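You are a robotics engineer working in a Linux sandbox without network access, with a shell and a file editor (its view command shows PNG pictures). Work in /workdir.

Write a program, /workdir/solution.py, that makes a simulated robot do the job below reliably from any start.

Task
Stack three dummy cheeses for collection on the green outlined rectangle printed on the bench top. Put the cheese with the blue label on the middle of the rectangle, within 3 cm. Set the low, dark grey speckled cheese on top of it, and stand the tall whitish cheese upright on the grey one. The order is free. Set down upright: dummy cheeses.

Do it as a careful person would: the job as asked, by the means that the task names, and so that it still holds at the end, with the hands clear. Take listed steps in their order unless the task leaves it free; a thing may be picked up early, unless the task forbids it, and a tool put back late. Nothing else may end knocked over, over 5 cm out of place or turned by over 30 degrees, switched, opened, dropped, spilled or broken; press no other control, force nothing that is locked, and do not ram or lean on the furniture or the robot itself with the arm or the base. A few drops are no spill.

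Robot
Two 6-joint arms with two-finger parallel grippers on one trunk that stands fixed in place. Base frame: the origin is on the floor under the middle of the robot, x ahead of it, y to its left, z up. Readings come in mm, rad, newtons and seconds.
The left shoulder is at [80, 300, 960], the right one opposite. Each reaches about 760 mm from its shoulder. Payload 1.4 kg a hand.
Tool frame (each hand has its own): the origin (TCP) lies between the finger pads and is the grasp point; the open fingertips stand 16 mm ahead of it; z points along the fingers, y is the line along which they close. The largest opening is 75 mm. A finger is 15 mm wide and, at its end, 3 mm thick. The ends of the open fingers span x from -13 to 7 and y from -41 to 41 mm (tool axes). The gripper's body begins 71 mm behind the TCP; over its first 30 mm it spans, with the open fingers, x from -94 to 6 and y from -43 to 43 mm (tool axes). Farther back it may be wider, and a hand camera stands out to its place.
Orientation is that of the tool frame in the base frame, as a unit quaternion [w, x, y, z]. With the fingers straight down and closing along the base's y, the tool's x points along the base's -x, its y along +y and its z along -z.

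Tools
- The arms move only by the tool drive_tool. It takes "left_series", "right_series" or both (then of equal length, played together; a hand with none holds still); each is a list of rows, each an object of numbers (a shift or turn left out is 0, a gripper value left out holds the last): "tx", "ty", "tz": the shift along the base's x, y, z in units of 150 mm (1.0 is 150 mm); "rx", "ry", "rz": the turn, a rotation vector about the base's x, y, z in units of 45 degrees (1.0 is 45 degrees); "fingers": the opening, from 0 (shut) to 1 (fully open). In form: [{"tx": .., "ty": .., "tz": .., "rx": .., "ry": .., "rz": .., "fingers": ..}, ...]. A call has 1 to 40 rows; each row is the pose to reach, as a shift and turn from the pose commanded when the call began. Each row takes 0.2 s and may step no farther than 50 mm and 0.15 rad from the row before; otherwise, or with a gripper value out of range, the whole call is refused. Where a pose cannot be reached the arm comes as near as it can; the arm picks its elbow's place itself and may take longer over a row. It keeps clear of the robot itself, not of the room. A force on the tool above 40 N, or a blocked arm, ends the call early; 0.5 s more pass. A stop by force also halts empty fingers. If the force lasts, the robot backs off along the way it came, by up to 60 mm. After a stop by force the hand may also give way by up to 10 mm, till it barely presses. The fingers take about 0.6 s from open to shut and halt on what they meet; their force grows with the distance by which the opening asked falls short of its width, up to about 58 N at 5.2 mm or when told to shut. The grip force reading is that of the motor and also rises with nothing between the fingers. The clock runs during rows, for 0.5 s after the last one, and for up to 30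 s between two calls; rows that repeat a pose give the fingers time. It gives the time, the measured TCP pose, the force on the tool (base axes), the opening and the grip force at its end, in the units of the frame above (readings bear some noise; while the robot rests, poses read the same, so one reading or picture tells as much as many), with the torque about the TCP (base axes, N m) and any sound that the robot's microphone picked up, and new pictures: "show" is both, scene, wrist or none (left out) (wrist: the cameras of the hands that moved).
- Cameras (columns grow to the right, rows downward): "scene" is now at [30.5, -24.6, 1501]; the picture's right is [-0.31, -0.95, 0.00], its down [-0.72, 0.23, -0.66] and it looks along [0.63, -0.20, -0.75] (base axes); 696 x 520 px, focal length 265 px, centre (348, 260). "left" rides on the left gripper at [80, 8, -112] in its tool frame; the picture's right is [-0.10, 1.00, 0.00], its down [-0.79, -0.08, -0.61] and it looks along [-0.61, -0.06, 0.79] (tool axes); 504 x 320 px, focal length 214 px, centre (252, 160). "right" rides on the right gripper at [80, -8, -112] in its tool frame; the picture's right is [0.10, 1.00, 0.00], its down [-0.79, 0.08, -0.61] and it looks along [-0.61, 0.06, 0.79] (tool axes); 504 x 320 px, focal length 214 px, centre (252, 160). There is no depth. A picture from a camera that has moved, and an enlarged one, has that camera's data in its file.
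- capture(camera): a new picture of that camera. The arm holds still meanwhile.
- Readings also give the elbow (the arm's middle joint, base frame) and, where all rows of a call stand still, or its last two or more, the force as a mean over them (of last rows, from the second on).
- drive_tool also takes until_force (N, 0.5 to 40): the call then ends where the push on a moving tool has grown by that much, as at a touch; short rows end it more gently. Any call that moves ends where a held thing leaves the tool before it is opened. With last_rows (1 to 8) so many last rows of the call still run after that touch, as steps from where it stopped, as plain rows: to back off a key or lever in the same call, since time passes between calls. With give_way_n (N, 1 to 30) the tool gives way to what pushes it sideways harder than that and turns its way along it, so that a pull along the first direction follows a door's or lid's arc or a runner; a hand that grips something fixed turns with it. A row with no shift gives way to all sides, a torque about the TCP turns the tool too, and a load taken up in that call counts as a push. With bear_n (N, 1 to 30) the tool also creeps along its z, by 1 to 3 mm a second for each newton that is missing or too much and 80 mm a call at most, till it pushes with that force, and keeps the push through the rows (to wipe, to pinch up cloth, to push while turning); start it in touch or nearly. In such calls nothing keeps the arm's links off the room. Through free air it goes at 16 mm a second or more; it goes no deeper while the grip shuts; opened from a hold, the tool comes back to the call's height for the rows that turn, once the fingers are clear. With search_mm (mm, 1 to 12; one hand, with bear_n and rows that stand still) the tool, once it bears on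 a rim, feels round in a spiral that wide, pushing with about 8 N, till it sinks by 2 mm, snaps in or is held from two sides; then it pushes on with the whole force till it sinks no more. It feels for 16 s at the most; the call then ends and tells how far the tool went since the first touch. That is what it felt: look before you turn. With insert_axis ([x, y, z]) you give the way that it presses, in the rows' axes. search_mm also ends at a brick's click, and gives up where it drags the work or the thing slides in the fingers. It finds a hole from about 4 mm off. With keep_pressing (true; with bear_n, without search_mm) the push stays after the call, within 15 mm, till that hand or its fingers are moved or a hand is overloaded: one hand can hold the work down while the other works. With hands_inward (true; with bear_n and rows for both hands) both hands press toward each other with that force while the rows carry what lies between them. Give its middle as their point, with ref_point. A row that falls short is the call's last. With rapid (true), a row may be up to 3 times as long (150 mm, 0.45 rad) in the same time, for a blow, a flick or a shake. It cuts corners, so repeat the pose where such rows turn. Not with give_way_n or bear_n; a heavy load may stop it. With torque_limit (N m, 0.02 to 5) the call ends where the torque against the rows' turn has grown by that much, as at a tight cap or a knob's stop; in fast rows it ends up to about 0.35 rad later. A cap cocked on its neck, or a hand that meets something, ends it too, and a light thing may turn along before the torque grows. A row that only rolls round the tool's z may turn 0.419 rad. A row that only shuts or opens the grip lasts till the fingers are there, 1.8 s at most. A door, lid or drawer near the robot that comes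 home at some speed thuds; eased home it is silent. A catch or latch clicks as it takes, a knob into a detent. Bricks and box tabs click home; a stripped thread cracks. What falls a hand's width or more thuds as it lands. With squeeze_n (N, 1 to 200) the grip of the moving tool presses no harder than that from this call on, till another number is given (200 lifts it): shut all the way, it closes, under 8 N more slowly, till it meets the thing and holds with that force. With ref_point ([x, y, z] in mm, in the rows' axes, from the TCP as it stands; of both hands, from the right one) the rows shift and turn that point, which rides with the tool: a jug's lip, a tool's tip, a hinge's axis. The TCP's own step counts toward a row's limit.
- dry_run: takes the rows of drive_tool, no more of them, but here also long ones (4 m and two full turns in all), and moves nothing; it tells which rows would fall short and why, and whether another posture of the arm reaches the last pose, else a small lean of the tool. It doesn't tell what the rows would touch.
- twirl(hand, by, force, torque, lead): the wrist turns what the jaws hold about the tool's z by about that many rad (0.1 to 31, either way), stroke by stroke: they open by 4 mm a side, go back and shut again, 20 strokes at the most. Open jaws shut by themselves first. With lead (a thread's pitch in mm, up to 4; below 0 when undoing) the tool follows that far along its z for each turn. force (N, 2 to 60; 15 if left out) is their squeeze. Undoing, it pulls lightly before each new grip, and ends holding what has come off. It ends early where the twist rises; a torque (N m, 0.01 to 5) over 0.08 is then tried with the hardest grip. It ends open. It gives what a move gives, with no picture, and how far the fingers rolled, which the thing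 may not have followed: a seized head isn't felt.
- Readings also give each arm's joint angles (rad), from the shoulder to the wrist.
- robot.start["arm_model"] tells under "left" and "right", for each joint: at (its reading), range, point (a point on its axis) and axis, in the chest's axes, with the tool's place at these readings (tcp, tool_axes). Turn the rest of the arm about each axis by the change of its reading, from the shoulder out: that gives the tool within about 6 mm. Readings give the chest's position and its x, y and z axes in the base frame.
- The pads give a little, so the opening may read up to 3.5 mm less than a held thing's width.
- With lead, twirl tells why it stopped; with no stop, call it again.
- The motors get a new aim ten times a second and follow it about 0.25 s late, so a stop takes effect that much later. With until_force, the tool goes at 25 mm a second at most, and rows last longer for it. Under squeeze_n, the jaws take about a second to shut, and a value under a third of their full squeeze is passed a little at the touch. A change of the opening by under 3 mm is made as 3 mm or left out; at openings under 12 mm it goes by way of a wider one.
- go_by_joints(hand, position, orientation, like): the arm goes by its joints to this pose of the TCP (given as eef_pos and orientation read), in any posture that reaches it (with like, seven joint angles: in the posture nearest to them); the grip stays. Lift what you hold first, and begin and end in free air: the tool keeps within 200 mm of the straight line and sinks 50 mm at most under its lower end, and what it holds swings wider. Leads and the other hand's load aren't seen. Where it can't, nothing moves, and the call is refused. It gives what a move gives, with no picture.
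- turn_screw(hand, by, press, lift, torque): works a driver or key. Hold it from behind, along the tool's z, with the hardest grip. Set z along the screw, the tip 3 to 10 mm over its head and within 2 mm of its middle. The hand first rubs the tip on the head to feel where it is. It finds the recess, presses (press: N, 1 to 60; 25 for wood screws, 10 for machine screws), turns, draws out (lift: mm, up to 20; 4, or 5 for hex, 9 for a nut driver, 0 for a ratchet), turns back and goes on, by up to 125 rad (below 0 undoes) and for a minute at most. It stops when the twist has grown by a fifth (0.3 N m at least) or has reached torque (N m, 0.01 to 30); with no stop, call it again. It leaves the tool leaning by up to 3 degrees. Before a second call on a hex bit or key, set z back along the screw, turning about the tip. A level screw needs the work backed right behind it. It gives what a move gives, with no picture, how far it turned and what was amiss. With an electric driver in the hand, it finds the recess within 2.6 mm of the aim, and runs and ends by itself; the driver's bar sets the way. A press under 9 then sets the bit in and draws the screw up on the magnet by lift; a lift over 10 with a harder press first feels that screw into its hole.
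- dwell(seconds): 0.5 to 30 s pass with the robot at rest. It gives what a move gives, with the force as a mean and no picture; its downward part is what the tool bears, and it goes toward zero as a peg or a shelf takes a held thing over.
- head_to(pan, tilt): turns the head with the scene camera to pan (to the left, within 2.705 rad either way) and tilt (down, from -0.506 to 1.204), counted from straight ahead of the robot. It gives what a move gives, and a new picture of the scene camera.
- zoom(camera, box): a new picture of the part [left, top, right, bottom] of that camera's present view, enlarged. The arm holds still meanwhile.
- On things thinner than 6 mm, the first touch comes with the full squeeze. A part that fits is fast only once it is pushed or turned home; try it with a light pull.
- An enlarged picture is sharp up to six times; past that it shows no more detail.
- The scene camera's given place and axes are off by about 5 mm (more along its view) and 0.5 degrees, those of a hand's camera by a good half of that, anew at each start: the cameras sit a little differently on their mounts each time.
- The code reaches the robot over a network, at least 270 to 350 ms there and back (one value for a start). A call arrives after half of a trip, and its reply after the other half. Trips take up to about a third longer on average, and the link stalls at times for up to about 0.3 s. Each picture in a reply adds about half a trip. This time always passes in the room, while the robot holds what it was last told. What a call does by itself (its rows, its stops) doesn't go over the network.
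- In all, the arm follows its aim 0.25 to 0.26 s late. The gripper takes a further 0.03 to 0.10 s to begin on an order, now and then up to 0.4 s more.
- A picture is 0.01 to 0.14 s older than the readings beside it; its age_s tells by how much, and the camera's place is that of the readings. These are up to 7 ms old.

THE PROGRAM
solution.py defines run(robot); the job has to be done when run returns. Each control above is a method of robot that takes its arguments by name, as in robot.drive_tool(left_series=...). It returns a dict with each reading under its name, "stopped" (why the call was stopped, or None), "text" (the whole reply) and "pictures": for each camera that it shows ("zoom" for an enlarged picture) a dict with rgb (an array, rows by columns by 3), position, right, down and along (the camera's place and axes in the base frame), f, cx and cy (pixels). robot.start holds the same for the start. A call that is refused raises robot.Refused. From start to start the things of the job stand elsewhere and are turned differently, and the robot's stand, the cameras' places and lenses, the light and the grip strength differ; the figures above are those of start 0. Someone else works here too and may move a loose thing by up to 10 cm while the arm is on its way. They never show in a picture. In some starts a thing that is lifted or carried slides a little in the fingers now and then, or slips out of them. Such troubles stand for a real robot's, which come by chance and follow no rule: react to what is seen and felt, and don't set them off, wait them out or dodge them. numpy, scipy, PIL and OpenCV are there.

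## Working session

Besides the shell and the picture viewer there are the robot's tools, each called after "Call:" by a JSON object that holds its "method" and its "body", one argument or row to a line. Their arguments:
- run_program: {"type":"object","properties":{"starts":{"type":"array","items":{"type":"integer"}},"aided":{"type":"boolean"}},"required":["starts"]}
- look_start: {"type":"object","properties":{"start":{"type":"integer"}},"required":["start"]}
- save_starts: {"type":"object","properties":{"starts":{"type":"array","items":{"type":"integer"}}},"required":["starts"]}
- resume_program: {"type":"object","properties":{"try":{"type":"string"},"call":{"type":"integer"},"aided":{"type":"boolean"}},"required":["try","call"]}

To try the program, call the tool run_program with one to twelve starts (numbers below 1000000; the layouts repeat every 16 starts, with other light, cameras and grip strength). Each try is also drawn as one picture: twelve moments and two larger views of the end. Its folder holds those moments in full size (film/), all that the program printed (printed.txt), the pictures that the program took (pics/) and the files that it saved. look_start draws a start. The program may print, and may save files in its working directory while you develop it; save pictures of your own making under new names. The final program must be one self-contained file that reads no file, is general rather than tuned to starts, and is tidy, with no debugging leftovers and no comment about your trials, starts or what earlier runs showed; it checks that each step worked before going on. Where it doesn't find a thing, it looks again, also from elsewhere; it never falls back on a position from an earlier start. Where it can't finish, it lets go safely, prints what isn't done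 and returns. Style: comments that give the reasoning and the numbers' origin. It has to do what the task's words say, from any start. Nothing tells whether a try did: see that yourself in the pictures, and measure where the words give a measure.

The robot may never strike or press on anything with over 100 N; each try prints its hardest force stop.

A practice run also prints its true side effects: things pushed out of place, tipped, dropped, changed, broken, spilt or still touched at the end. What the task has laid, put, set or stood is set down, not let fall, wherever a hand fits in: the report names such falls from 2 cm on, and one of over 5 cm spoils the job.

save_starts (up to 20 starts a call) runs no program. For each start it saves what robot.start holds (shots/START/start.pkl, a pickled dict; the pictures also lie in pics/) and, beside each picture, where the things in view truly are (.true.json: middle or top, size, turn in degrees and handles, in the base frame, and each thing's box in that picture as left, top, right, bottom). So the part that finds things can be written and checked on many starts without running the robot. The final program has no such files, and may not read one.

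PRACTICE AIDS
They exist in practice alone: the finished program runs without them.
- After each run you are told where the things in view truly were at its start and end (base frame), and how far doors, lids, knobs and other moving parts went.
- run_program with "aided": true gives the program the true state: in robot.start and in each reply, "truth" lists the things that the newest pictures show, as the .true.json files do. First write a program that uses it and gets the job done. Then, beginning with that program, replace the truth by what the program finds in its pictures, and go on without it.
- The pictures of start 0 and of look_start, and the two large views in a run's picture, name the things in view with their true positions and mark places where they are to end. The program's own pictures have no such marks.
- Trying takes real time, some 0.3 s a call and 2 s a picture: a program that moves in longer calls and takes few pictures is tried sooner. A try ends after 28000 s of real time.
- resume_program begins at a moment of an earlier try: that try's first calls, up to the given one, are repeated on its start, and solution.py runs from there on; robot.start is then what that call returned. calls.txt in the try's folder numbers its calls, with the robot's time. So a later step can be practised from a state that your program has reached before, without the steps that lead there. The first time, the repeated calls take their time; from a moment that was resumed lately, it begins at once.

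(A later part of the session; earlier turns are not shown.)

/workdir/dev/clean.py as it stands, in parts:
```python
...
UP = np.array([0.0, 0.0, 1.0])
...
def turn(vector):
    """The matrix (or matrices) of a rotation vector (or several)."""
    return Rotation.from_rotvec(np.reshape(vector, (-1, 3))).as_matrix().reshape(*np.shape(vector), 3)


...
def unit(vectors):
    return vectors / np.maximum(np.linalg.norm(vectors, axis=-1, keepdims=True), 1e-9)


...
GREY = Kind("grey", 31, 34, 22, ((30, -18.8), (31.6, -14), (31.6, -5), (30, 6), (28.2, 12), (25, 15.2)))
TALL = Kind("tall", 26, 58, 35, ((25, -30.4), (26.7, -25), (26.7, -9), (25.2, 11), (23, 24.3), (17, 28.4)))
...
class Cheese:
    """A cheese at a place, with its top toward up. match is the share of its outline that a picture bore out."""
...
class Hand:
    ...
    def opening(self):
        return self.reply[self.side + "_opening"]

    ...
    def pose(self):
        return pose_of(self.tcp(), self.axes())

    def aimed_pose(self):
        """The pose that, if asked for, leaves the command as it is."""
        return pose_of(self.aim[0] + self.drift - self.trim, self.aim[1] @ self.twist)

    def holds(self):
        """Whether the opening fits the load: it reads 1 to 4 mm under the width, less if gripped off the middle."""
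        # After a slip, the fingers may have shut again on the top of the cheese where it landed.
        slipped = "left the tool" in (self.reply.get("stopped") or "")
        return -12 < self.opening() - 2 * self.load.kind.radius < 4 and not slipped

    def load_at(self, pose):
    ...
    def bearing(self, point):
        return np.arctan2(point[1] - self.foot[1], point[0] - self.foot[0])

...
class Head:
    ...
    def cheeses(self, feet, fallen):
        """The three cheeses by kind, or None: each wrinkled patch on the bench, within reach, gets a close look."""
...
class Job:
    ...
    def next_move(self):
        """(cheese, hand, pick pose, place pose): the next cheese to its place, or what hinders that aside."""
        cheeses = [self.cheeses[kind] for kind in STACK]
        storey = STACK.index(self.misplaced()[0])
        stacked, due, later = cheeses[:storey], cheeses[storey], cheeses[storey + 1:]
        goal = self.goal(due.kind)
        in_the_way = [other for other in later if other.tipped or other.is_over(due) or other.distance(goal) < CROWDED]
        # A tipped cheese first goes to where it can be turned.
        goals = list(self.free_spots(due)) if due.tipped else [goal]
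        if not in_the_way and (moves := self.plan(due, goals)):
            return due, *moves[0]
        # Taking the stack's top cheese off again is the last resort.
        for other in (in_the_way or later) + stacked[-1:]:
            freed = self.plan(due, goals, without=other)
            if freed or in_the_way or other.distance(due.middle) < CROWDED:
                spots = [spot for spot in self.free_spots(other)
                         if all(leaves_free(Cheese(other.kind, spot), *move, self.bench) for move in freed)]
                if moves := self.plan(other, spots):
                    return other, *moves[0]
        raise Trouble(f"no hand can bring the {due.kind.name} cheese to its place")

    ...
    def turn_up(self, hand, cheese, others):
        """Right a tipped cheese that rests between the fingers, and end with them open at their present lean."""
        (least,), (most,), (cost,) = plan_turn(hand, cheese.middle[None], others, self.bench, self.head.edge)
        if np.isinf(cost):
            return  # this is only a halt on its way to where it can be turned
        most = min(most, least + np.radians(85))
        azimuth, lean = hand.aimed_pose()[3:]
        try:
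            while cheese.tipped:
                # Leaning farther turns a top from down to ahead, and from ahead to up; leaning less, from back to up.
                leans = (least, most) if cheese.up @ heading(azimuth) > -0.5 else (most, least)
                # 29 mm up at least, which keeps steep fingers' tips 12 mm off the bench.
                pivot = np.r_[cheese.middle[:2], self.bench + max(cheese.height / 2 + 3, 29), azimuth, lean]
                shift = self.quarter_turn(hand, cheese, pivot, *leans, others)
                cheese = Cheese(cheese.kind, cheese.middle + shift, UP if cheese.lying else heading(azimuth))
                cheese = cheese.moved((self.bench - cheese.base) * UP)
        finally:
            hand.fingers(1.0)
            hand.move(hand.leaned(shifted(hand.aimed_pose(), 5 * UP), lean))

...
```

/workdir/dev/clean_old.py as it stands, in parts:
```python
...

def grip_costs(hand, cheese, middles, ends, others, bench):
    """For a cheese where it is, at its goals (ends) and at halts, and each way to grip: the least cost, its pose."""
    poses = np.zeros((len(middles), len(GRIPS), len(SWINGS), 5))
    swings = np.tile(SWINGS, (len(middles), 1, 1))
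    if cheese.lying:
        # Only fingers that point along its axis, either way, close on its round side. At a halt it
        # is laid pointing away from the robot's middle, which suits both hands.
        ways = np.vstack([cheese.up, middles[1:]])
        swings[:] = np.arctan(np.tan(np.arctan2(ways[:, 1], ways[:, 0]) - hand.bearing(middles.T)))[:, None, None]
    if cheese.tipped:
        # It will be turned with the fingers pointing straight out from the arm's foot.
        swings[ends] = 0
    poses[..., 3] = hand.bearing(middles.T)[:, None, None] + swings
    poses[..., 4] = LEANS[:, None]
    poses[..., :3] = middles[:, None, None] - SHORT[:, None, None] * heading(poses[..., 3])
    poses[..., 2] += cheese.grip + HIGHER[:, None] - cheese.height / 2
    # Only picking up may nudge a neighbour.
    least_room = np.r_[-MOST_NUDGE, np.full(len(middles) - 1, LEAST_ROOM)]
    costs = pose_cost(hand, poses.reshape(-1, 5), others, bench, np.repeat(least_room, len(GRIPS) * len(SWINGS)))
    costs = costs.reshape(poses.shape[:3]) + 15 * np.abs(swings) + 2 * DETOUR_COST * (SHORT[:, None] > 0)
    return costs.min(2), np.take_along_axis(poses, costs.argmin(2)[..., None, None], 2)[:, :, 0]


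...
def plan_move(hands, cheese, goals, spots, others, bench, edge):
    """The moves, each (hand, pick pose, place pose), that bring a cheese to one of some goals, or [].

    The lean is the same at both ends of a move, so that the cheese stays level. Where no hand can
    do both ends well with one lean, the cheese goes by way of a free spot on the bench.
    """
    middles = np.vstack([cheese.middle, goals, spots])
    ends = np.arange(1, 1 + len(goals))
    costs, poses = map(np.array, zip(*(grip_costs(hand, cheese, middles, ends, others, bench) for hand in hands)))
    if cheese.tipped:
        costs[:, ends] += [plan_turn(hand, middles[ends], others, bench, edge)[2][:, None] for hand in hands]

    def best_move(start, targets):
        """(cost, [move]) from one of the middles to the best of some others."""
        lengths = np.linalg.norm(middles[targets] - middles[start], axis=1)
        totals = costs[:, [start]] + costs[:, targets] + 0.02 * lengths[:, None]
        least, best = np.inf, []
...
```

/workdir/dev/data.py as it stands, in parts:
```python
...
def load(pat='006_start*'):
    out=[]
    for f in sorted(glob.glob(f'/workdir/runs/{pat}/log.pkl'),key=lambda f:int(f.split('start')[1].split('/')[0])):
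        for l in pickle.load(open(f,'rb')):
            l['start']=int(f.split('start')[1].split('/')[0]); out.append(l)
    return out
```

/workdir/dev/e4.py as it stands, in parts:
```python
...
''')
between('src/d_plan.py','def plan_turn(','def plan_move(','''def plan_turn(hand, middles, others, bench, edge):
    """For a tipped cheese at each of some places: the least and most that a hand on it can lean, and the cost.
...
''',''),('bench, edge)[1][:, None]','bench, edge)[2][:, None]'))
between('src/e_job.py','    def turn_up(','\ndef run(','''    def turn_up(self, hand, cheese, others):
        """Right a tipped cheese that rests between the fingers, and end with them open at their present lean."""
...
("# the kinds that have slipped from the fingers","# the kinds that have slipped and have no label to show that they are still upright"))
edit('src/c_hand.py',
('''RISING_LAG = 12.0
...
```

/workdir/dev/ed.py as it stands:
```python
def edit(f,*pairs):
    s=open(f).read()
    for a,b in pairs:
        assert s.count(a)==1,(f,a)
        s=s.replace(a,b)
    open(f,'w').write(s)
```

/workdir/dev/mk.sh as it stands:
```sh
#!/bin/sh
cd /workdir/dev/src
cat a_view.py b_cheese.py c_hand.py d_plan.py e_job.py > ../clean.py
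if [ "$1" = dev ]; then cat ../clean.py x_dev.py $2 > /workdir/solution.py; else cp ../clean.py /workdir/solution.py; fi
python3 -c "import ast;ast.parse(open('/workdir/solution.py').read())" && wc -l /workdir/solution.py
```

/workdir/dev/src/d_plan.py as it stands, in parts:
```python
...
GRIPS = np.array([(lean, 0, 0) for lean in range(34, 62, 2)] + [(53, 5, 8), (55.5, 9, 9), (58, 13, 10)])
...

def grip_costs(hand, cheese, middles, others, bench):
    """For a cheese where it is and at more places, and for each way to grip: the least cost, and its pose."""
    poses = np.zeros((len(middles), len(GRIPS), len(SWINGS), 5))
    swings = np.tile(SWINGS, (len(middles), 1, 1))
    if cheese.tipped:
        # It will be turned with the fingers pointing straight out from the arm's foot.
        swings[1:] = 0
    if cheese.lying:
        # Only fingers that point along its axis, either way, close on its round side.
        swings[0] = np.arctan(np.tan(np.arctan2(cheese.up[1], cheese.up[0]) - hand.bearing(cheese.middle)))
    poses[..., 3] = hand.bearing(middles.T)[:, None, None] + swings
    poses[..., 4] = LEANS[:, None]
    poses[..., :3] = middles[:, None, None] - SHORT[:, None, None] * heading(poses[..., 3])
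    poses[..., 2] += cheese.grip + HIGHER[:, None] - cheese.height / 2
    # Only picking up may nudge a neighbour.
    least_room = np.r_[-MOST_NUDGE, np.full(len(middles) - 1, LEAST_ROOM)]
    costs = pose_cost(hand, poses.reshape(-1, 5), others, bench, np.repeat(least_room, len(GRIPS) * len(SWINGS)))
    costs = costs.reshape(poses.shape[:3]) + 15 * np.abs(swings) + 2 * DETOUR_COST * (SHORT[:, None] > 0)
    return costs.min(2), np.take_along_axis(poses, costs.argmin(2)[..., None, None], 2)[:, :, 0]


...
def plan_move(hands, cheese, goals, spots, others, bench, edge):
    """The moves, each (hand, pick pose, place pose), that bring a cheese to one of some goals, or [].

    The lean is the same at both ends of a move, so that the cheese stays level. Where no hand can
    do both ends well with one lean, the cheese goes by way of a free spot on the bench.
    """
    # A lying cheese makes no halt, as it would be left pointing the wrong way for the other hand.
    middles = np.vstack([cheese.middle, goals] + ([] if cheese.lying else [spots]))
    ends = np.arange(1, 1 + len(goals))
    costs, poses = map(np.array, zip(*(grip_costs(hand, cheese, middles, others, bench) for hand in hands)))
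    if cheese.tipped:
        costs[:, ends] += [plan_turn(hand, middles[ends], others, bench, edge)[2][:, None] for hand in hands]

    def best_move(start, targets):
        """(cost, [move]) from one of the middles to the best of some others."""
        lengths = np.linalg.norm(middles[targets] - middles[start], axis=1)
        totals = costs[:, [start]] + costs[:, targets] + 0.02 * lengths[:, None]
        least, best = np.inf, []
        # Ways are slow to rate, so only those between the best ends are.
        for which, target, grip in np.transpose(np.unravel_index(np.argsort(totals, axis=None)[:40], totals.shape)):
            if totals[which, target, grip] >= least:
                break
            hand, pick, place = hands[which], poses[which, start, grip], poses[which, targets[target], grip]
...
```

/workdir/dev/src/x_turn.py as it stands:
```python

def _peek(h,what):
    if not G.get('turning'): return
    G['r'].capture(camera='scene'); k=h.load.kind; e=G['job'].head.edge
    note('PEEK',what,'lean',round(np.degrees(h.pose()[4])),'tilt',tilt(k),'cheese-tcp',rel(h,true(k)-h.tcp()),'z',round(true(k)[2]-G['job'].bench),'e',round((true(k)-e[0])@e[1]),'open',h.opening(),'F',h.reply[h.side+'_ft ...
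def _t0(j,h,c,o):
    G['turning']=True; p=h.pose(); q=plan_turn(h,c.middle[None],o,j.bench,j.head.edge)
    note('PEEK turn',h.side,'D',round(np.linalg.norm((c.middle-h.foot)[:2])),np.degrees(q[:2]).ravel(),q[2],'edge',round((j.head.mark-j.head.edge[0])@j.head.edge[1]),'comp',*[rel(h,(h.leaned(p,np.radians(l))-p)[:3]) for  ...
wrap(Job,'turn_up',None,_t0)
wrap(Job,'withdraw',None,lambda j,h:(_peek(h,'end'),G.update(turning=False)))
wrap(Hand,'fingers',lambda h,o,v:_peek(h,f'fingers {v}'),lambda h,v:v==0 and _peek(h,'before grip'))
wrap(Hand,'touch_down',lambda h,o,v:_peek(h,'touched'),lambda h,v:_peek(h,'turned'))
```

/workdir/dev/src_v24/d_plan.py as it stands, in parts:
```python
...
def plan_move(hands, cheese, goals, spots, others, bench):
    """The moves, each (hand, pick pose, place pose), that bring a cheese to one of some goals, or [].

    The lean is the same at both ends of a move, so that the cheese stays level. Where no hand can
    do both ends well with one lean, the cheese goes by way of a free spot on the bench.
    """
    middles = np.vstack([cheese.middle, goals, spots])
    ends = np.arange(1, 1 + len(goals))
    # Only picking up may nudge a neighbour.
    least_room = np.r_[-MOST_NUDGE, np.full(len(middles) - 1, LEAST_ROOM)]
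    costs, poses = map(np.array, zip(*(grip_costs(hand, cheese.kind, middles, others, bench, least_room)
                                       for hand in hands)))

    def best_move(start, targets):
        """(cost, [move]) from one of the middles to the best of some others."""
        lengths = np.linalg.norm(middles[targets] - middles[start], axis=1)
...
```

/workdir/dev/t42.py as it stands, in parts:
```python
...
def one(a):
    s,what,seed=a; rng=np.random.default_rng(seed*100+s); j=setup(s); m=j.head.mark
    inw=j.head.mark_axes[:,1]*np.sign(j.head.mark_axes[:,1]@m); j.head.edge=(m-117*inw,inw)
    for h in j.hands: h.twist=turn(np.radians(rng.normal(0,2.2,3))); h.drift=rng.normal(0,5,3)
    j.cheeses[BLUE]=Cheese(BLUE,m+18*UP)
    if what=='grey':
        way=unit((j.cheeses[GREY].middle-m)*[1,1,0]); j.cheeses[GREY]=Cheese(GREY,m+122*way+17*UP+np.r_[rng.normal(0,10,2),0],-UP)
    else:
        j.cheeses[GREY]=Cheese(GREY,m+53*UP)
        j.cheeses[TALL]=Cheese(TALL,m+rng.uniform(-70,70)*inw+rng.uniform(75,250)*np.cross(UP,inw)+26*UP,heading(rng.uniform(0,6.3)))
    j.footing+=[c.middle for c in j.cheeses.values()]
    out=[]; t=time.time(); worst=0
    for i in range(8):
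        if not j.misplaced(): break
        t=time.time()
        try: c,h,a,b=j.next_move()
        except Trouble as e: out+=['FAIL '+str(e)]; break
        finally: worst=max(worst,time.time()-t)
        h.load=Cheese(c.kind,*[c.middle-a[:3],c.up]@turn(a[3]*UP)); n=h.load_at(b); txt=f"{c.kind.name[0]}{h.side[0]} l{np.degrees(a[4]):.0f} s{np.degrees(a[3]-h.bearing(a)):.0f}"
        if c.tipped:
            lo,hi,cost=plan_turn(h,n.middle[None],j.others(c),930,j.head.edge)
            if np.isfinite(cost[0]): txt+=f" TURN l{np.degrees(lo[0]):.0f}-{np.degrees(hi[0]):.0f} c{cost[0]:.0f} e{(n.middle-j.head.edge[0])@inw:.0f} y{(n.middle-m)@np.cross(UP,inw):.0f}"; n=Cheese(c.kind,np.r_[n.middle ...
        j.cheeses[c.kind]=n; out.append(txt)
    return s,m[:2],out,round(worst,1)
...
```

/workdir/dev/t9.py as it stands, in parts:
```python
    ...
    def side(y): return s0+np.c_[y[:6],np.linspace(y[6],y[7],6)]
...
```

```bash
cd /workdir/dev; export OMP_NUM_THREADS=1 OPENBLAS_NUM_THREADS=1; python3 - <<'E'
from ed import edit
edit('t42.py',("    else:\n","""    elif what=='real':
        j.cheeses[GREY]=Cheese(GREY,m+53*UP)
        way=turn(rng.normal(0,.3)*UP)@unit((j.cheeses[TALL].middle-m)*[1,1,0])
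        j.cheeses[TALL]=Cheese(TALL,m+way*rng.uniform(61,80)+26*UP,turn(rng.normal(0,.2)*UP)@way)
    else:
"""))
E
python3 t42.py real [0,1] 'range(16)' | cut -c1-130
```

```text
0 [ 515. -115.] ['gr l46 s20', 'tr l36 s14 TURN l10-94 c0 e57 y-80', 'gr l46 s0', 'tr l40 s0'] 3.4
0 [ 515. -115.] ['gr l46 s40', 'tr l36 s49 TURN l12-96 c0 e57 y80', 'gr l46 s0', 'tr l52 s0'] 3.2
1 [ 615. -115.] ['gr l48 s30', 'br l46 s30', 'FAIL no hand can bring the blue-labelled cheese to its place'] 3.4
1 [ 615. -115.] ['gr l48 s30', 'br l48 s30', 'FAIL no hand can bring the blue-labelled cheese to its place'] 3.8
2 [ 565. -165.] ['gr l44 s40', 'br l44 s50', 'FAIL no hand can bring the blue-labelled cheese to its place'] 3.6
2 [ 565. -165.] ['gr l46 s50', 'br l44 s50', 'FAIL no hand can bring the blue-labelled cheese to its place'] 3.9
3 [ 565. -165.] ['gr l48 s40', 'br l46 s40', 'FAIL no hand can bring the blue-labelled cheese to its place'] 3.1
3 [ 565. -165.] ['gr l48 s40', 'br l42 s40', 'FAIL no hand can bring the blue-labelled cheese to its place'] 3.1
4 [565. -65.] ['gr l48 s40', 'br l46 s50', 'FAIL no hand can bring the blue-labelled cheese to its place'] 3.4
4 [565. -65.] ['tl l48 s-45 TURN l15-98 c0 e57 y200', 'tr l52 s0'] 1.0
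5 [565. -65.] ['gr l46 s20', 'br l40 s30', 'FAIL no hand can bring the blue-labelled cheese to its place'] 2.8
5 [565. -65.] ['tl l48 s-47 TURN l14-97 c0 e57 y180', 'tr l46 s0'] 0.9
6 [ 565. -165.] ['gr l34 s30', 'tr l48 s50 TURN l14-94 c8 e57 y100', 'gr l34 s0', 'tr l36 s0'] 2.6
6 [ 565. -165.] ['tl l52 s-25 TURN l20-99 c12 e57 y240', 'tr l46 s0'] 0.9
7 [ 615. -115.] ['gr l48 s30', 'br l53 s41', 'FAIL no hand can bring the blue-labelled cheese to its place'] 3.3
7 [ 615. -115.] ['gr l52 s40', 'br l53 s41', 'FAIL no hand can bring the blue-labelled cheese to its place'] 3.3
8 [565. -65.] ['tl l48 s-41 TURN l12-95 c0 e57 y180', 'tr l52 s0'] 0.9
8 [565. -65.] ['tl l48 s-31 TURN l14-97 c0 e57 y160', 'tr l48 s0'] 0.9
9 [ 565. -165.] ['tl l58 s-41 TURN l17-97 c8 e57 y240', 'tr l46 s0'] 1.0
9 [ 565. -165.] ['gr l44 s40', 'br l42 s50', 'FAIL no hand can bring the blue-labelled cheese to its place'] 3.1
10 [565. -65.] ['gr l46 s30', 'br l46 s50', 'FAIL no hand can bring the blue-labelled cheese to its place'] 3.1
10 [565. -65.] ['tl l48 s-47 TURN l13-95 c0 e57 y180', 'tr l52 s0'] 1.0
11 [ 565. -115.] ['tl l50 s-39 TURN l15-98 c0 e57 y260', 'tr l52 s0'] 1.2
11 [ 565. -115.] ['gr l46 s40', 'br l42 s50', 'FAIL no hand can bring the blue-labelled cheese to its place'] 4.2
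12 [ 565. -165.] ['gr l46 s30', 'tr l42 s34 TURN l16-97 c4 e57 y100', 'gr l44 s0', 'tr l40 s0'] 4.2
12 [ 565. -165.] ['gr l46 s40', 'tr l48 s57 TURN l15-95 c8 e57 y80', 'gr l46 s0', 'tr l52 s0'] 3.3
13 [ 565. -165.] ['gr l48 s40', 'br l46 s40', 'FAIL no hand can bring the blue-labelled cheese to its place'] 3.1
13 [ 565. -165.] ['tl l50 s-32 TURN l16-97 c4 e57 y240', 'tr l46 s0'] 1.0
14 [ 424. -163.] ['gr l46 s0', 'br l42 s20', 'FAIL no hand can bring the blue-labelled cheese to its place'] 3.5
14 [ 424. -163.] ['gr l46 s20', 'br l38 s40', 'FAIL no hand can bring the blue-labelled cheese to its place'] 4.0
15 [ 615. -115.] ['gr l48 s20', 'br l48 s40', 'FAIL no hand can bring the blue-labelled cheese to its place'] 3.2
15 [ 615. -115.] ['gr l50 s10', 'br l46 s10', 'FAIL no hand can bring the blue-labelled cheese to its place'] 3.7
```

```bash
cd /workdir/dev; export OMP_NUM_THREADS=1 OPENBLAS_NUM_THREADS=1; cat > e5.py <<'E'
from ed import edit
edit('src/d_plan.py',
("def grip_costs(hand, cheese, middles, others, bench):","def grip_costs(hand, cheese, middles, ends, others, bench):"),
('''"""For a cheese where it is and at more places, and for each way to grip: the least cost, and its pose."""
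''','''"""For a cheese where it is, at its goals (ends) and at halts, and each way to grip: the least cost, its pose."""
'''),
("""    if cheese.tipped:
        # It will be turned with the fingers pointing straight out from the arm's foot.
        swings[1:] = 0
    if cheese.lying:
        # Only fingers that point along its axis, either way, close on its round side.
        swings[0] = np.arctan(np.tan(np.arctan2(cheese.up[1], cheese.up[0]) - hand.bearing(cheese.middle)))
""","""    if cheese.lying:
        # At a halt it is laid 70 degrees to either side of the head's sight: end-on, it looks as if it stood.
        lies = np.arctan2(middles[:, 1], middles[:, 0]) + np.resize(np.radians([70, -70]), len(middles))
        lies[0] = np.arctan2(cheese.up[1], cheese.up[0])
        # The fingers close on its round side or, at every second lean, on its flat ends.
        askew = (lies - hand.bearing(middles.T))[:, None] + np.resize([0, np.pi / 2], len(GRIPS))
        swings[:] = np.arctan(np.tan(askew))[..., None]
    if cheese.tipped:
        # It will be turned with the fingers pointing straight out from the arm's foot.
        swings[ends] = 0
"""),
("grip_costs(hand, cheese, middles, others, bench) for","grip_costs(hand, cheese, middles, ends, others, bench) for"),
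("""    # A lying cheese makes no halt, as it would be left pointing the wrong way for the other hand.
    middles = np.vstack([cheese.middle, goals] + ([] if cheese.lying else [spots]))
""","""    middles = np.vstack([cheese.middle, goals, spots])
"""),
("""[2][:, None] for hand in hands]
""","""[2][:, None] for hand in hands]
    if cheese.lying:
        costs[:, ends, 1::2] = np.inf  # held by its flat ends, it can't be stood up
"""))
E
python3 e5.py; ./mk.sh dev "x_drop.py x_turn.py"; sed -i 's/if np.isfinite(cost\[0\]):/if np.isfinite(cost[0]) and abs(b[3]-h.bearing(b))<.1:/' t42.py; python3 t42.py real [0,1] 'range(16)' | cut -c1-150 | sed 's/ TURN[^'"'"']*/ TURN/'
```

```text
1502 /workdir/solution.pymultiprocessing.pool.RemoteTraceback: 
"""
Traceback (most recent call last):
  File "/workdir/dev/t42.py", line 24, in one
    try: c,h,a,b=j.next_move()
                 ~~~~~~~~~~~^^
  File "<string>", line 1255, in next_move
  File "<string>", line 1244, in plan
  File "<string>", line 1033, in plan_move
  File "<string>", line 1033, in <genexpr>
  File "<string>", line 979, in grip_costs
ValueError: could not broadcast input array from shape (121,17,1) into shape (121,1,13)
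"""

The above exception was the direct cause of the following exception:

Traceback (most recent call last):
  File "/workdir/dev/t42.py", line 33, in <module>
    for r in Pool(2).imap(one,[(s,sys.argv[1],k) for s in eval(sys.argv[3]) for k in eval(sys.argv[2])]): print(*r,flush=True)
             ~~~~~~~~~~~~^^^^^^^^^^^^^^^^^^^^^^^^^^^^^^^^^^^^^^^^^^^^^^^^^^^^^^^^^^^^^^^^^^^^^^^^^^^^^^^
ValueError: could not broadcast input array from shape (121,17,1) into shape (121,1,13)
```

```bash
cd /workdir/dev; export OMP_NUM_THREADS=1 OPENBLAS_NUM_THREADS=1; sed -i 's/swings = np.tile(SWINGS, (len(middles), 1, 1))/swings = np.tile(SWINGS, (len(middles), len(GRIPS), 1))/' src/d_plan.py; ./mk.sh dev "x_drop.py x_turn.py"; python3 t42.py real [0,1] 'range(16)' | sed 's/ TURN[^'"'"']*/ TURN/' | cut -c1-150
```

```text
1502 /workdir/solution.py
0 [ 515. -115.] ['tl l56 s-14', 'tl l38 s-35 TURN', 'tr l36 s0'] 2.1
0 [ 515. -115.] ['tr l48 s-41', 'tl l46 s-32 TURN', 'tr l34 s0'] 2.0
1 [ 615. -115.] ['tr l52 s-36', 'tl l42 s-38 TURN', 'tr l58 s0'] 2.1
1 [ 615. -115.] ['gr l48 s30', 'tl l56 s6', 'tl l38 s-39 TURN', 'gr l48 s0', 'tr l58 s0'] 5.1
2 [ 565. -165.] ['tr l56 s-17', 'tl l34 s-35 TURN', 'tr l46 s0'] 2.4
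2 [ 565. -165.] ['tr l44 s-26', 'tl l34 s-35 TURN', 'tr l36 s0'] 2.2
3 [ 565. -165.] ['tr l48 s-33', 'tl l38 s-35 TURN', 'tr l48 s0'] 1.8
3 [ 565. -165.] ['tr l48 s-35', 'tl l34 s-35 TURN', 'tr l46 s0'] 1.8
4 [565. -65.] ['tr l48 s-37', 'tl l42 s-35 TURN', 'tr l52 s0'] 2.3
4 [565. -65.] ['tl l50 s-45 TURN', 'tr l52 s0'] 1.8
5 [565. -65.] ['tl l48 s18', 'tl l42 s-36 TURN', 'tr l52 s0'] 1.8
5 [565. -65.] ['tl l50 s-47 TURN', 'tr l46 s0'] 1.6
6 [ 565. -165.] ['tr l44 s-40', 'tl l46 s-35 TURN', 'tr l36 s0'] 1.6
6 [ 565. -165.] ['tl l54 s-25 TURN', 'tr l46 s0'] 1.9
7 [ 615. -115.] ['tr l56 s-19', 'tl l42 s-38 TURN', 'tr l58 s0'] 2.1
7 [ 615. -115.] ['tl l56 s12', 'tl l46 s-39 TURN', 'tl l48 s0', 'tr l54 s0'] 1.8
8 [565. -65.] ['tl l46 s-41 TURN', 'tr l52 s0'] 2.0
8 [565. -65.] ['tl l50 s-31 TURN', 'tr l48 s0'] 2.0
9 [ 565. -165.] ['tl l58 s-41 TURN', 'tr l46 s0'] 1.6
9 [ 565. -165.] ['tr l48 s-33', 'tl l34 s-35 TURN', 'tr l40 s0'] 1.6
10 [565. -65.] ['tl l48 s16', 'tl l34 s-36 TURN', 'tr l52 s0'] 1.6
10 [565. -65.] ['tl l50 s-47 TURN', 'tr l52 s0'] 1.9
11 [ 565. -115.] ['tl l50 s-39 TURN', 'tr l52 s0'] 2.1
11 [ 565. -115.] ['tr l48 s-40', 'tl l42 s-35 TURN', 'tr l52 s0'] 2.4
12 [ 565. -165.] ['tr l56 s-57', 'tl l34 s-35 TURN', 'tr l40 s0'] 2.2
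12 [ 565. -165.] ['tr l48 s-33', 'tl l34 s-35 TURN', 'tr l40 s0'] 2.2
13 [ 565. -165.] ['tr l56 s-15', 'tl l46 s-35 TURN', 'tr l48 s0'] 2.1
13 [ 565. -165.] ['tl l50 s-32 TURN', 'tr l46 s0'] 2.1
14 [ 424. -163.] ['tr l48 s-63', 'gr l34 s0', 'tl l38 s-35 TURN', 'gr l34 s0', 'tr l34 s20'] 4.5
14 [ 424. -163.] ['tl l56 s10', 'tl l38 s-35 TURN', 'tr l34 s0'] 2.2
15 [ 615. -115.] ['tr l48 s-12', 'tl l46 s-39 TURN', 'tr l58 s0'] 2.0
15 [ 615. -115.] ['gr l50 s10', 'br l46 s10', 'FAIL no hand can bring the blue-labelled cheese to its place'] 5.0
```

```bash
cd /workdir/dev; export OMP_NUM_THREADS=1 OPENBLAS_NUM_THREADS=1; cat > e5.py <<'E'
from ed import edit
edit('src/c_hand.py',
("""        return -12 < self.opening() - 2 * self.load.kind.radius < 4 and not slipped
""","""        widths = [2 * self.load.kind.radius] + ([self.load.kind.height] if self.load.lying else [])
        return any(-12 < self.opening() - width < 4 for width in widths) and not slipped
"""))
edit('src/e_job.py',
("""        if np.isinf(cost):
            return  # this is only a halt on its way to where it can be turned
        most = min(most, least + np.radians(85))
        azimuth, lean = hand.aimed_pose()[3:]
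""","""        azimuth, lean = hand.aimed_pose()[3:]
        if np.isinf(cost) or abs(azimuth - hand.bearing(cheese.middle)) > 0.1:
            return  # this is only a halt on its way to where it can be turned
        most = min(most, least + np.radians(85))
"""),
("cheese to its place\")","cheese to its place or clear the way for it\")"))
E
python3 e5.py; ./mk.sh dev "x_drop.py x_turn.py"; awk 'length>120' clean.py; python3 t42.py grey [1] 'range(16)' | grep -c "TURN"
```

```text
1503 /workdir/solution.py
16
```

Call:
{"method": "run_program", "body": {
  "starts": [206,210,217,225],
  "aided": true
}}

```text
start 206: the program ran to its end; ended at 433 s after 250 calls; force stops 0; side effects: none; picture: runs/031_start206/film.png
truly, at the start (base frame, mm): blue-labelled dummy cheese middle [538.0, -76.0, 948.0], turned -159.0 degrees; green pick-up mark top [424.0, -163.0, 930.0], turned -135.0 degrees; ash grey dummy cheese middle [472.0, 4.0, 947.0], turned 63.0 degrees; tall white dummy cheese middle [594.0, 28.0, 959.0], turned -135.0 degrees; reject tray middle [601.0, -318.0, 955.0], turned -135.0 degrees; undersized dummy cheese middle [629.0, -290.0, 947.0], turned -135.0 degrees; top right drawer middle [590.0, -88.0, 798.0], slid to 0.0 (shut 0.0, open 380.0)
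truly, at the end (base frame, mm): blue-labelled dummy cheese middle [424.0, -162.0, 948.0], turned -158.0 degrees; green pick-up mark top [424.0, -163.0, 930.0], turned -135.0 degrees; ash grey dummy cheese middle [421.0, -162.0, 983.0], turned 50.0 degrees; tall white dummy cheese middle [423.0, -162.0, 1029.0], turned -53.0 degrees; reject tray middle [601.0, -318.0, 955.0], turned -135.0 degrees; undersized dummy cheese middle [629.0, -290.0, 947.0], turned -135.0 degrees; pass tray middle [771.0, -149.0, 955.0], turned -135.0 degrees; top right drawer middle [590.0, -88.0, 798.0], slid to 0.0 (shut 0.0, open 380.0); round dummy cheese middle [810.0, -124.0, 954.0], turned -135.0 degrees; emergency stop middle [772.0, -567.0, 1023.0], slid to 0.0 (shut 0.0, open 7.0); suction cup middle [877.0, -297.0, 949.0], turned -135.0 degrees; scan button middle [826.0, -522.0, 1000.0], slid to -0.0 (shut 0.0, open 4.0)
truly, parts that move: top right drawer slides from 0 (shut) to 380 (open) mm: 0 at the start, 0 to 0 on the way, 0 at the end; emergency stop slides from 0 (shut) to 7 (open) mm: 0 at the start, 0 to 0 on the way, 0 at the end; scan button slides from 0 (shut) to 4 (open) mm: -0 at the start, -0 to -0 on the way, -0 at the end; second right drawer slides from 0 (shut) to 380 (open) mm: 0 at the start, 0 to 0 on the way, 0 at the end
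Looking again, because the blue-labelled cheese is not where it was.
Looking again, because a move was stopped in row 7 (left hand): the held thing left the tool.
Looking again, because dropped on purpose.
DROP tall d=33 gap=25 along=99 aside=14 z=25 tilts [0, 0, 93]

start 210: the program ran to its end; ended at 444 s after 241 calls; force stops 0; side effects: none; picture: runs/031_start210/film.png
truly, at the start (base frame, mm): blue-labelled dummy cheese middle [598.0, -17.0, 948.0], turned -167.0 degrees; green pick-up mark top [565.0, -165.0, 930.0], turned -90.0 degrees; ash grey dummy cheese middle [483.0, 4.0, 947.0], turned -45.0 degrees; tall white dummy cheese middle [537.0, 108.0, 959.0], turned -57.0 degrees; top right drawer middle [629.0, 5.0, 798.0], slid to 0.0 (shut 0.0, open 380.0)
truly, at the end (base frame, mm): blue-labelled dummy cheese middle [567.0, -168.0, 948.0], turned -174.0 degrees; green pick-up mark top [565.0, -165.0, 930.0], turned -90.0 degrees; ash grey dummy cheese middle [572.0, -173.0, 983.0], turned -59.0 degrees; tall white dummy cheese middle [571.0, -175.0, 1029.0], turned 161.0 degrees; reject tray middle [800.0, -150.0, 955.0], turned -90.0 degrees; round dummy cheese middle [810.0, 135.0, 954.0], turned -90.0 degrees; undersized dummy cheese middle [800.0, -110.0, 947.0], turned -90.0 degrees; pass tray middle [800.0, 90.0, 955.0], turned -90.0 degrees; wire rack middle [835.0, 470.0, 936.0], turned -89.0 degrees; top right drawer middle [629.0, 5.0, 798.0], slid to 0.0 (shut 0.0, open 380.0)
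truly, parts that move: top right drawer slides from 0 (shut) to 380 (open) mm: 0 at the start, 0 to 0 on the way, 0 at the end; second right drawer slides from 0 (shut) to 380 (open) mm: 0 at the start, 0 to 0 on the way, 0 at the end; cell lamp switch turns from 0 (shut) to 90 (open) degrees: 90 at the start, 90 to 90 on the way, 90 at the end
Looking again, because the blue-labelled cheese is not where it was.
Looking again, because dropped on purpose.
DROP tall d=37 gap=23 along=48 aside=64 z=25 tilts [0, 0, 93]
Looking again, because a move was stopped in row 5 (left hand): the held thing left the tool.
Looking again, because a move was stopped in row 5 (right hand): the held thing left the tool.

start 217: the program ran to its end; ended at 322 s after 187 calls; force stops 0; side effects: none; picture: runs/031_start217/film.png
truly, at the start (base frame, mm): blue-labelled dummy cheese middle [557.0, -49.0, 948.0], turned -180.0 degrees; green pick-up mark top [565.0, -165.0, 930.0], turned -90.0 degrees; ash grey dummy cheese middle [476.0, -28.0, 947.0], turned 79.0 degrees; tall white dummy cheese middle [550.0, 90.0, 959.0], turned -90.0 degrees; top right drawer middle [629.0, 5.0, 798.0], slid to 0.0 (shut 0.0, open 380.0)
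truly, at the end (base frame, mm): blue-labelled dummy cheese middle [563.0, -166.0, 948.0], turned 178.0 degrees; green pick-up mark top [565.0, -165.0, 930.0], turned -90.0 degrees; ash grey dummy cheese middle [561.0, -168.0, 983.0], turned 62.0 degrees; tall white dummy cheese middle [564.0, -168.0, 1029.0], turned 142.0 degrees; reject tray middle [800.0, -150.0, 955.0], turned -90.0 degrees; round dummy cheese middle [810.0, 135.0, 954.0], turned -90.0 degrees; pass tray middle [800.0, 90.0, 955.0], turned -90.0 degrees; undersized dummy cheese middle [800.0, -110.0, 947.0], turned -90.0 degrees; top right drawer middle [629.0, 5.0, 798.0], slid to 0.0 (shut 0.0, open 380.0)
truly, parts that move: top right drawer slides from 0 (shut) to 380 (open) mm: 0 at the start, 0 to 0 on the way, 0 at the end; second right drawer slides from 0 (shut) to 380 (open) mm: 0 at the start, 0 to 0 on the way, 0 at the end
Looking again, because dropped on purpose.
DROP tall d=31 gap=16 along=46 aside=78 z=25 tilts [0, 0, 93]

start 225: the program ran to its end; ended at 421 s after 243 calls; force stops 0; side effects: none; picture: runs/031_start225/film.png
truly, at the start (base frame, mm): blue-labelled dummy cheese middle [575.0, -26.0, 948.0], turned -42.0 degrees; green pick-up mark top [615.0, -115.0, 930.0], turned -90.0 degrees; ash grey dummy cheese middle [545.0, 60.0, 947.0], turned -90.0 degrees; tall white dummy cheese middle [579.0, 165.0, 959.0], turned -109.0 degrees; top right drawer middle [679.0, 55.0, 798.0], slid to 0.0 (shut 0.0, open 380.0); second right drawer middle [679.0, 55.0, 649.0], slid to 0.0 (shut 0.0, open 380.0)
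truly, at the end (base frame, mm): blue-labelled dummy cheese middle [614.0, -112.0, 948.0], turned -83.0 degrees; green pick-up mark top [615.0, -115.0, 930.0], turned -90.0 degrees; ash grey dummy cheese middle [616.0, -116.0, 983.0], turned -107.0 degrees; tall white dummy cheese middle [615.0, -117.0, 1029.0], turned 7.0 degrees; round dummy cheese middle [860.0, 185.0, 954.0], turned -90.0 degrees; top right drawer middle [679.0, 55.0, 798.0], slid to 0.0 (shut 0.0, open 380.0); pass tray middle [850.0, 140.0, 955.0], turned -90.0 degrees
truly, parts that move: top right drawer slides from 0 (shut) to 380 (open) mm: 0 at the start, 0 to 0 on the way, 0 at the end; second right drawer slides from 0 (shut) to 380 (open) mm: 0 at the start, 0 to 0 on the way, 0 at the end
Looking again, because dropped on purpose.
DROP tall d=29 gap=26 along=69 aside=90 z=25 tilts [0, 0, 93]
```

```bash
cd /workdir/runs; for d in 031*; do echo $d; awk '/DROP/{p=1} p&&(/MOVE/||/ fingers [0-6]/&&!/PEEK/||/STOP/||/PEEK touched/){print}' $d/notes.txt | sed 's/  */ /g; s/\[ /[/g; s/ \]/]/g; s/ open .*//; s/ reach.*//' | cut -c1-100 | tr '\n' ';'; echo; done; cd ../dev; rm -rf src_v31; cp -r src src_v31; ./mk.sh dev
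```

```text
031_start206
130 MOVE tall left [488.5 -95.7 958.1] [-50. 48.] [473.9 -25.7 958.1] [16.9 48.];139 fingers 58.8;159 MOVE tall left [471.7 -24.2 958.1] [-80. 38.] [445.7 -54. 958.1] [-42.5 38.];168 fingers 51.0;189 fingers 50.5;211 PEEK touched lean 26 tilt 3 cheese-tcp [-2.7 3.8 -4.8] z 30 e 52;220 MOVE tall right [444.6 -49.1 967.1] [33.1 34.] [416.1 -167.1 1037.1] [20.5 34.];229 fingers 49.0;
031_start210
113 MOVE tall left [494.9 -118.6 953.5] [-60. 50.] [504.6 102.5 953.5] [-23.9 50.];122 fingers 50.6;123 STOP stopped in row 5 (left hand): the held thing left the tool; the commanded pose is now the m;130 MOVE tall left [502.7 -134.2 953.5] [-60. 50.] [504.6 102.5 953.5] [-23.9 50.];139 fingers 49.6;164 fingers 49.3;189 PEEK touched lean 19 tilt 1 cheese-tcp [4.2 -0.2 -3.] z 29 e 54;198 MOVE tall right [500.9 104. 962.5] [42.5 46.] [571.2 -166.2 1032.5] [14.7 46.];207 fingers 48.3;208 STOP stopped in row 5 (right hand): the held thing left the tool; the commanded pose is now the ;214 MOVE tall right [500.4 100.4 962.5] [42.3 46.] [571.1 -166.2 1032.5] [14.7 46.];223 fingers 48.6;
031_start217
96 MOVE tall left [483.7 -120.1 953.2] [-70. 50.] [507.2 77.7 953.2] [-26.4 50.];105 fingers 50.0;126 fingers 49.6;150 PEEK touched lean 20 tilt 1 cheese-tcp [8. -12.1 -0.5] z 29 e 60;159 MOVE tall right [509.3 62.8 962.2] [38.9 46.] [564.4 -165.1 1032.2] [15. 46.];168 fingers 48.3;
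031_start225
125 MOVE tall right [509. -65.5 955.3] [0. 48.] [556.1 71.3 955.3] [27.3 48.];134 fingers 59.4;152 MOVE tall left [556. 71.9 955.3] [-60. 46.] [535.7 151.2 955.3] [-17.4 46.];161 fingers 50.2;181 fingers 50.8;206 PEEK touched lean 22 tilt 3 cheese-tcp [0.6 2.9 -2.9] z 30 e 34;215 MOVE tall right [532.1 157.4 964.3] [44.1 56.] [618.2 -109.1 1034.3] [18.9 56.];224 fingers 48.5;
1468 /workdir/solution.py
```

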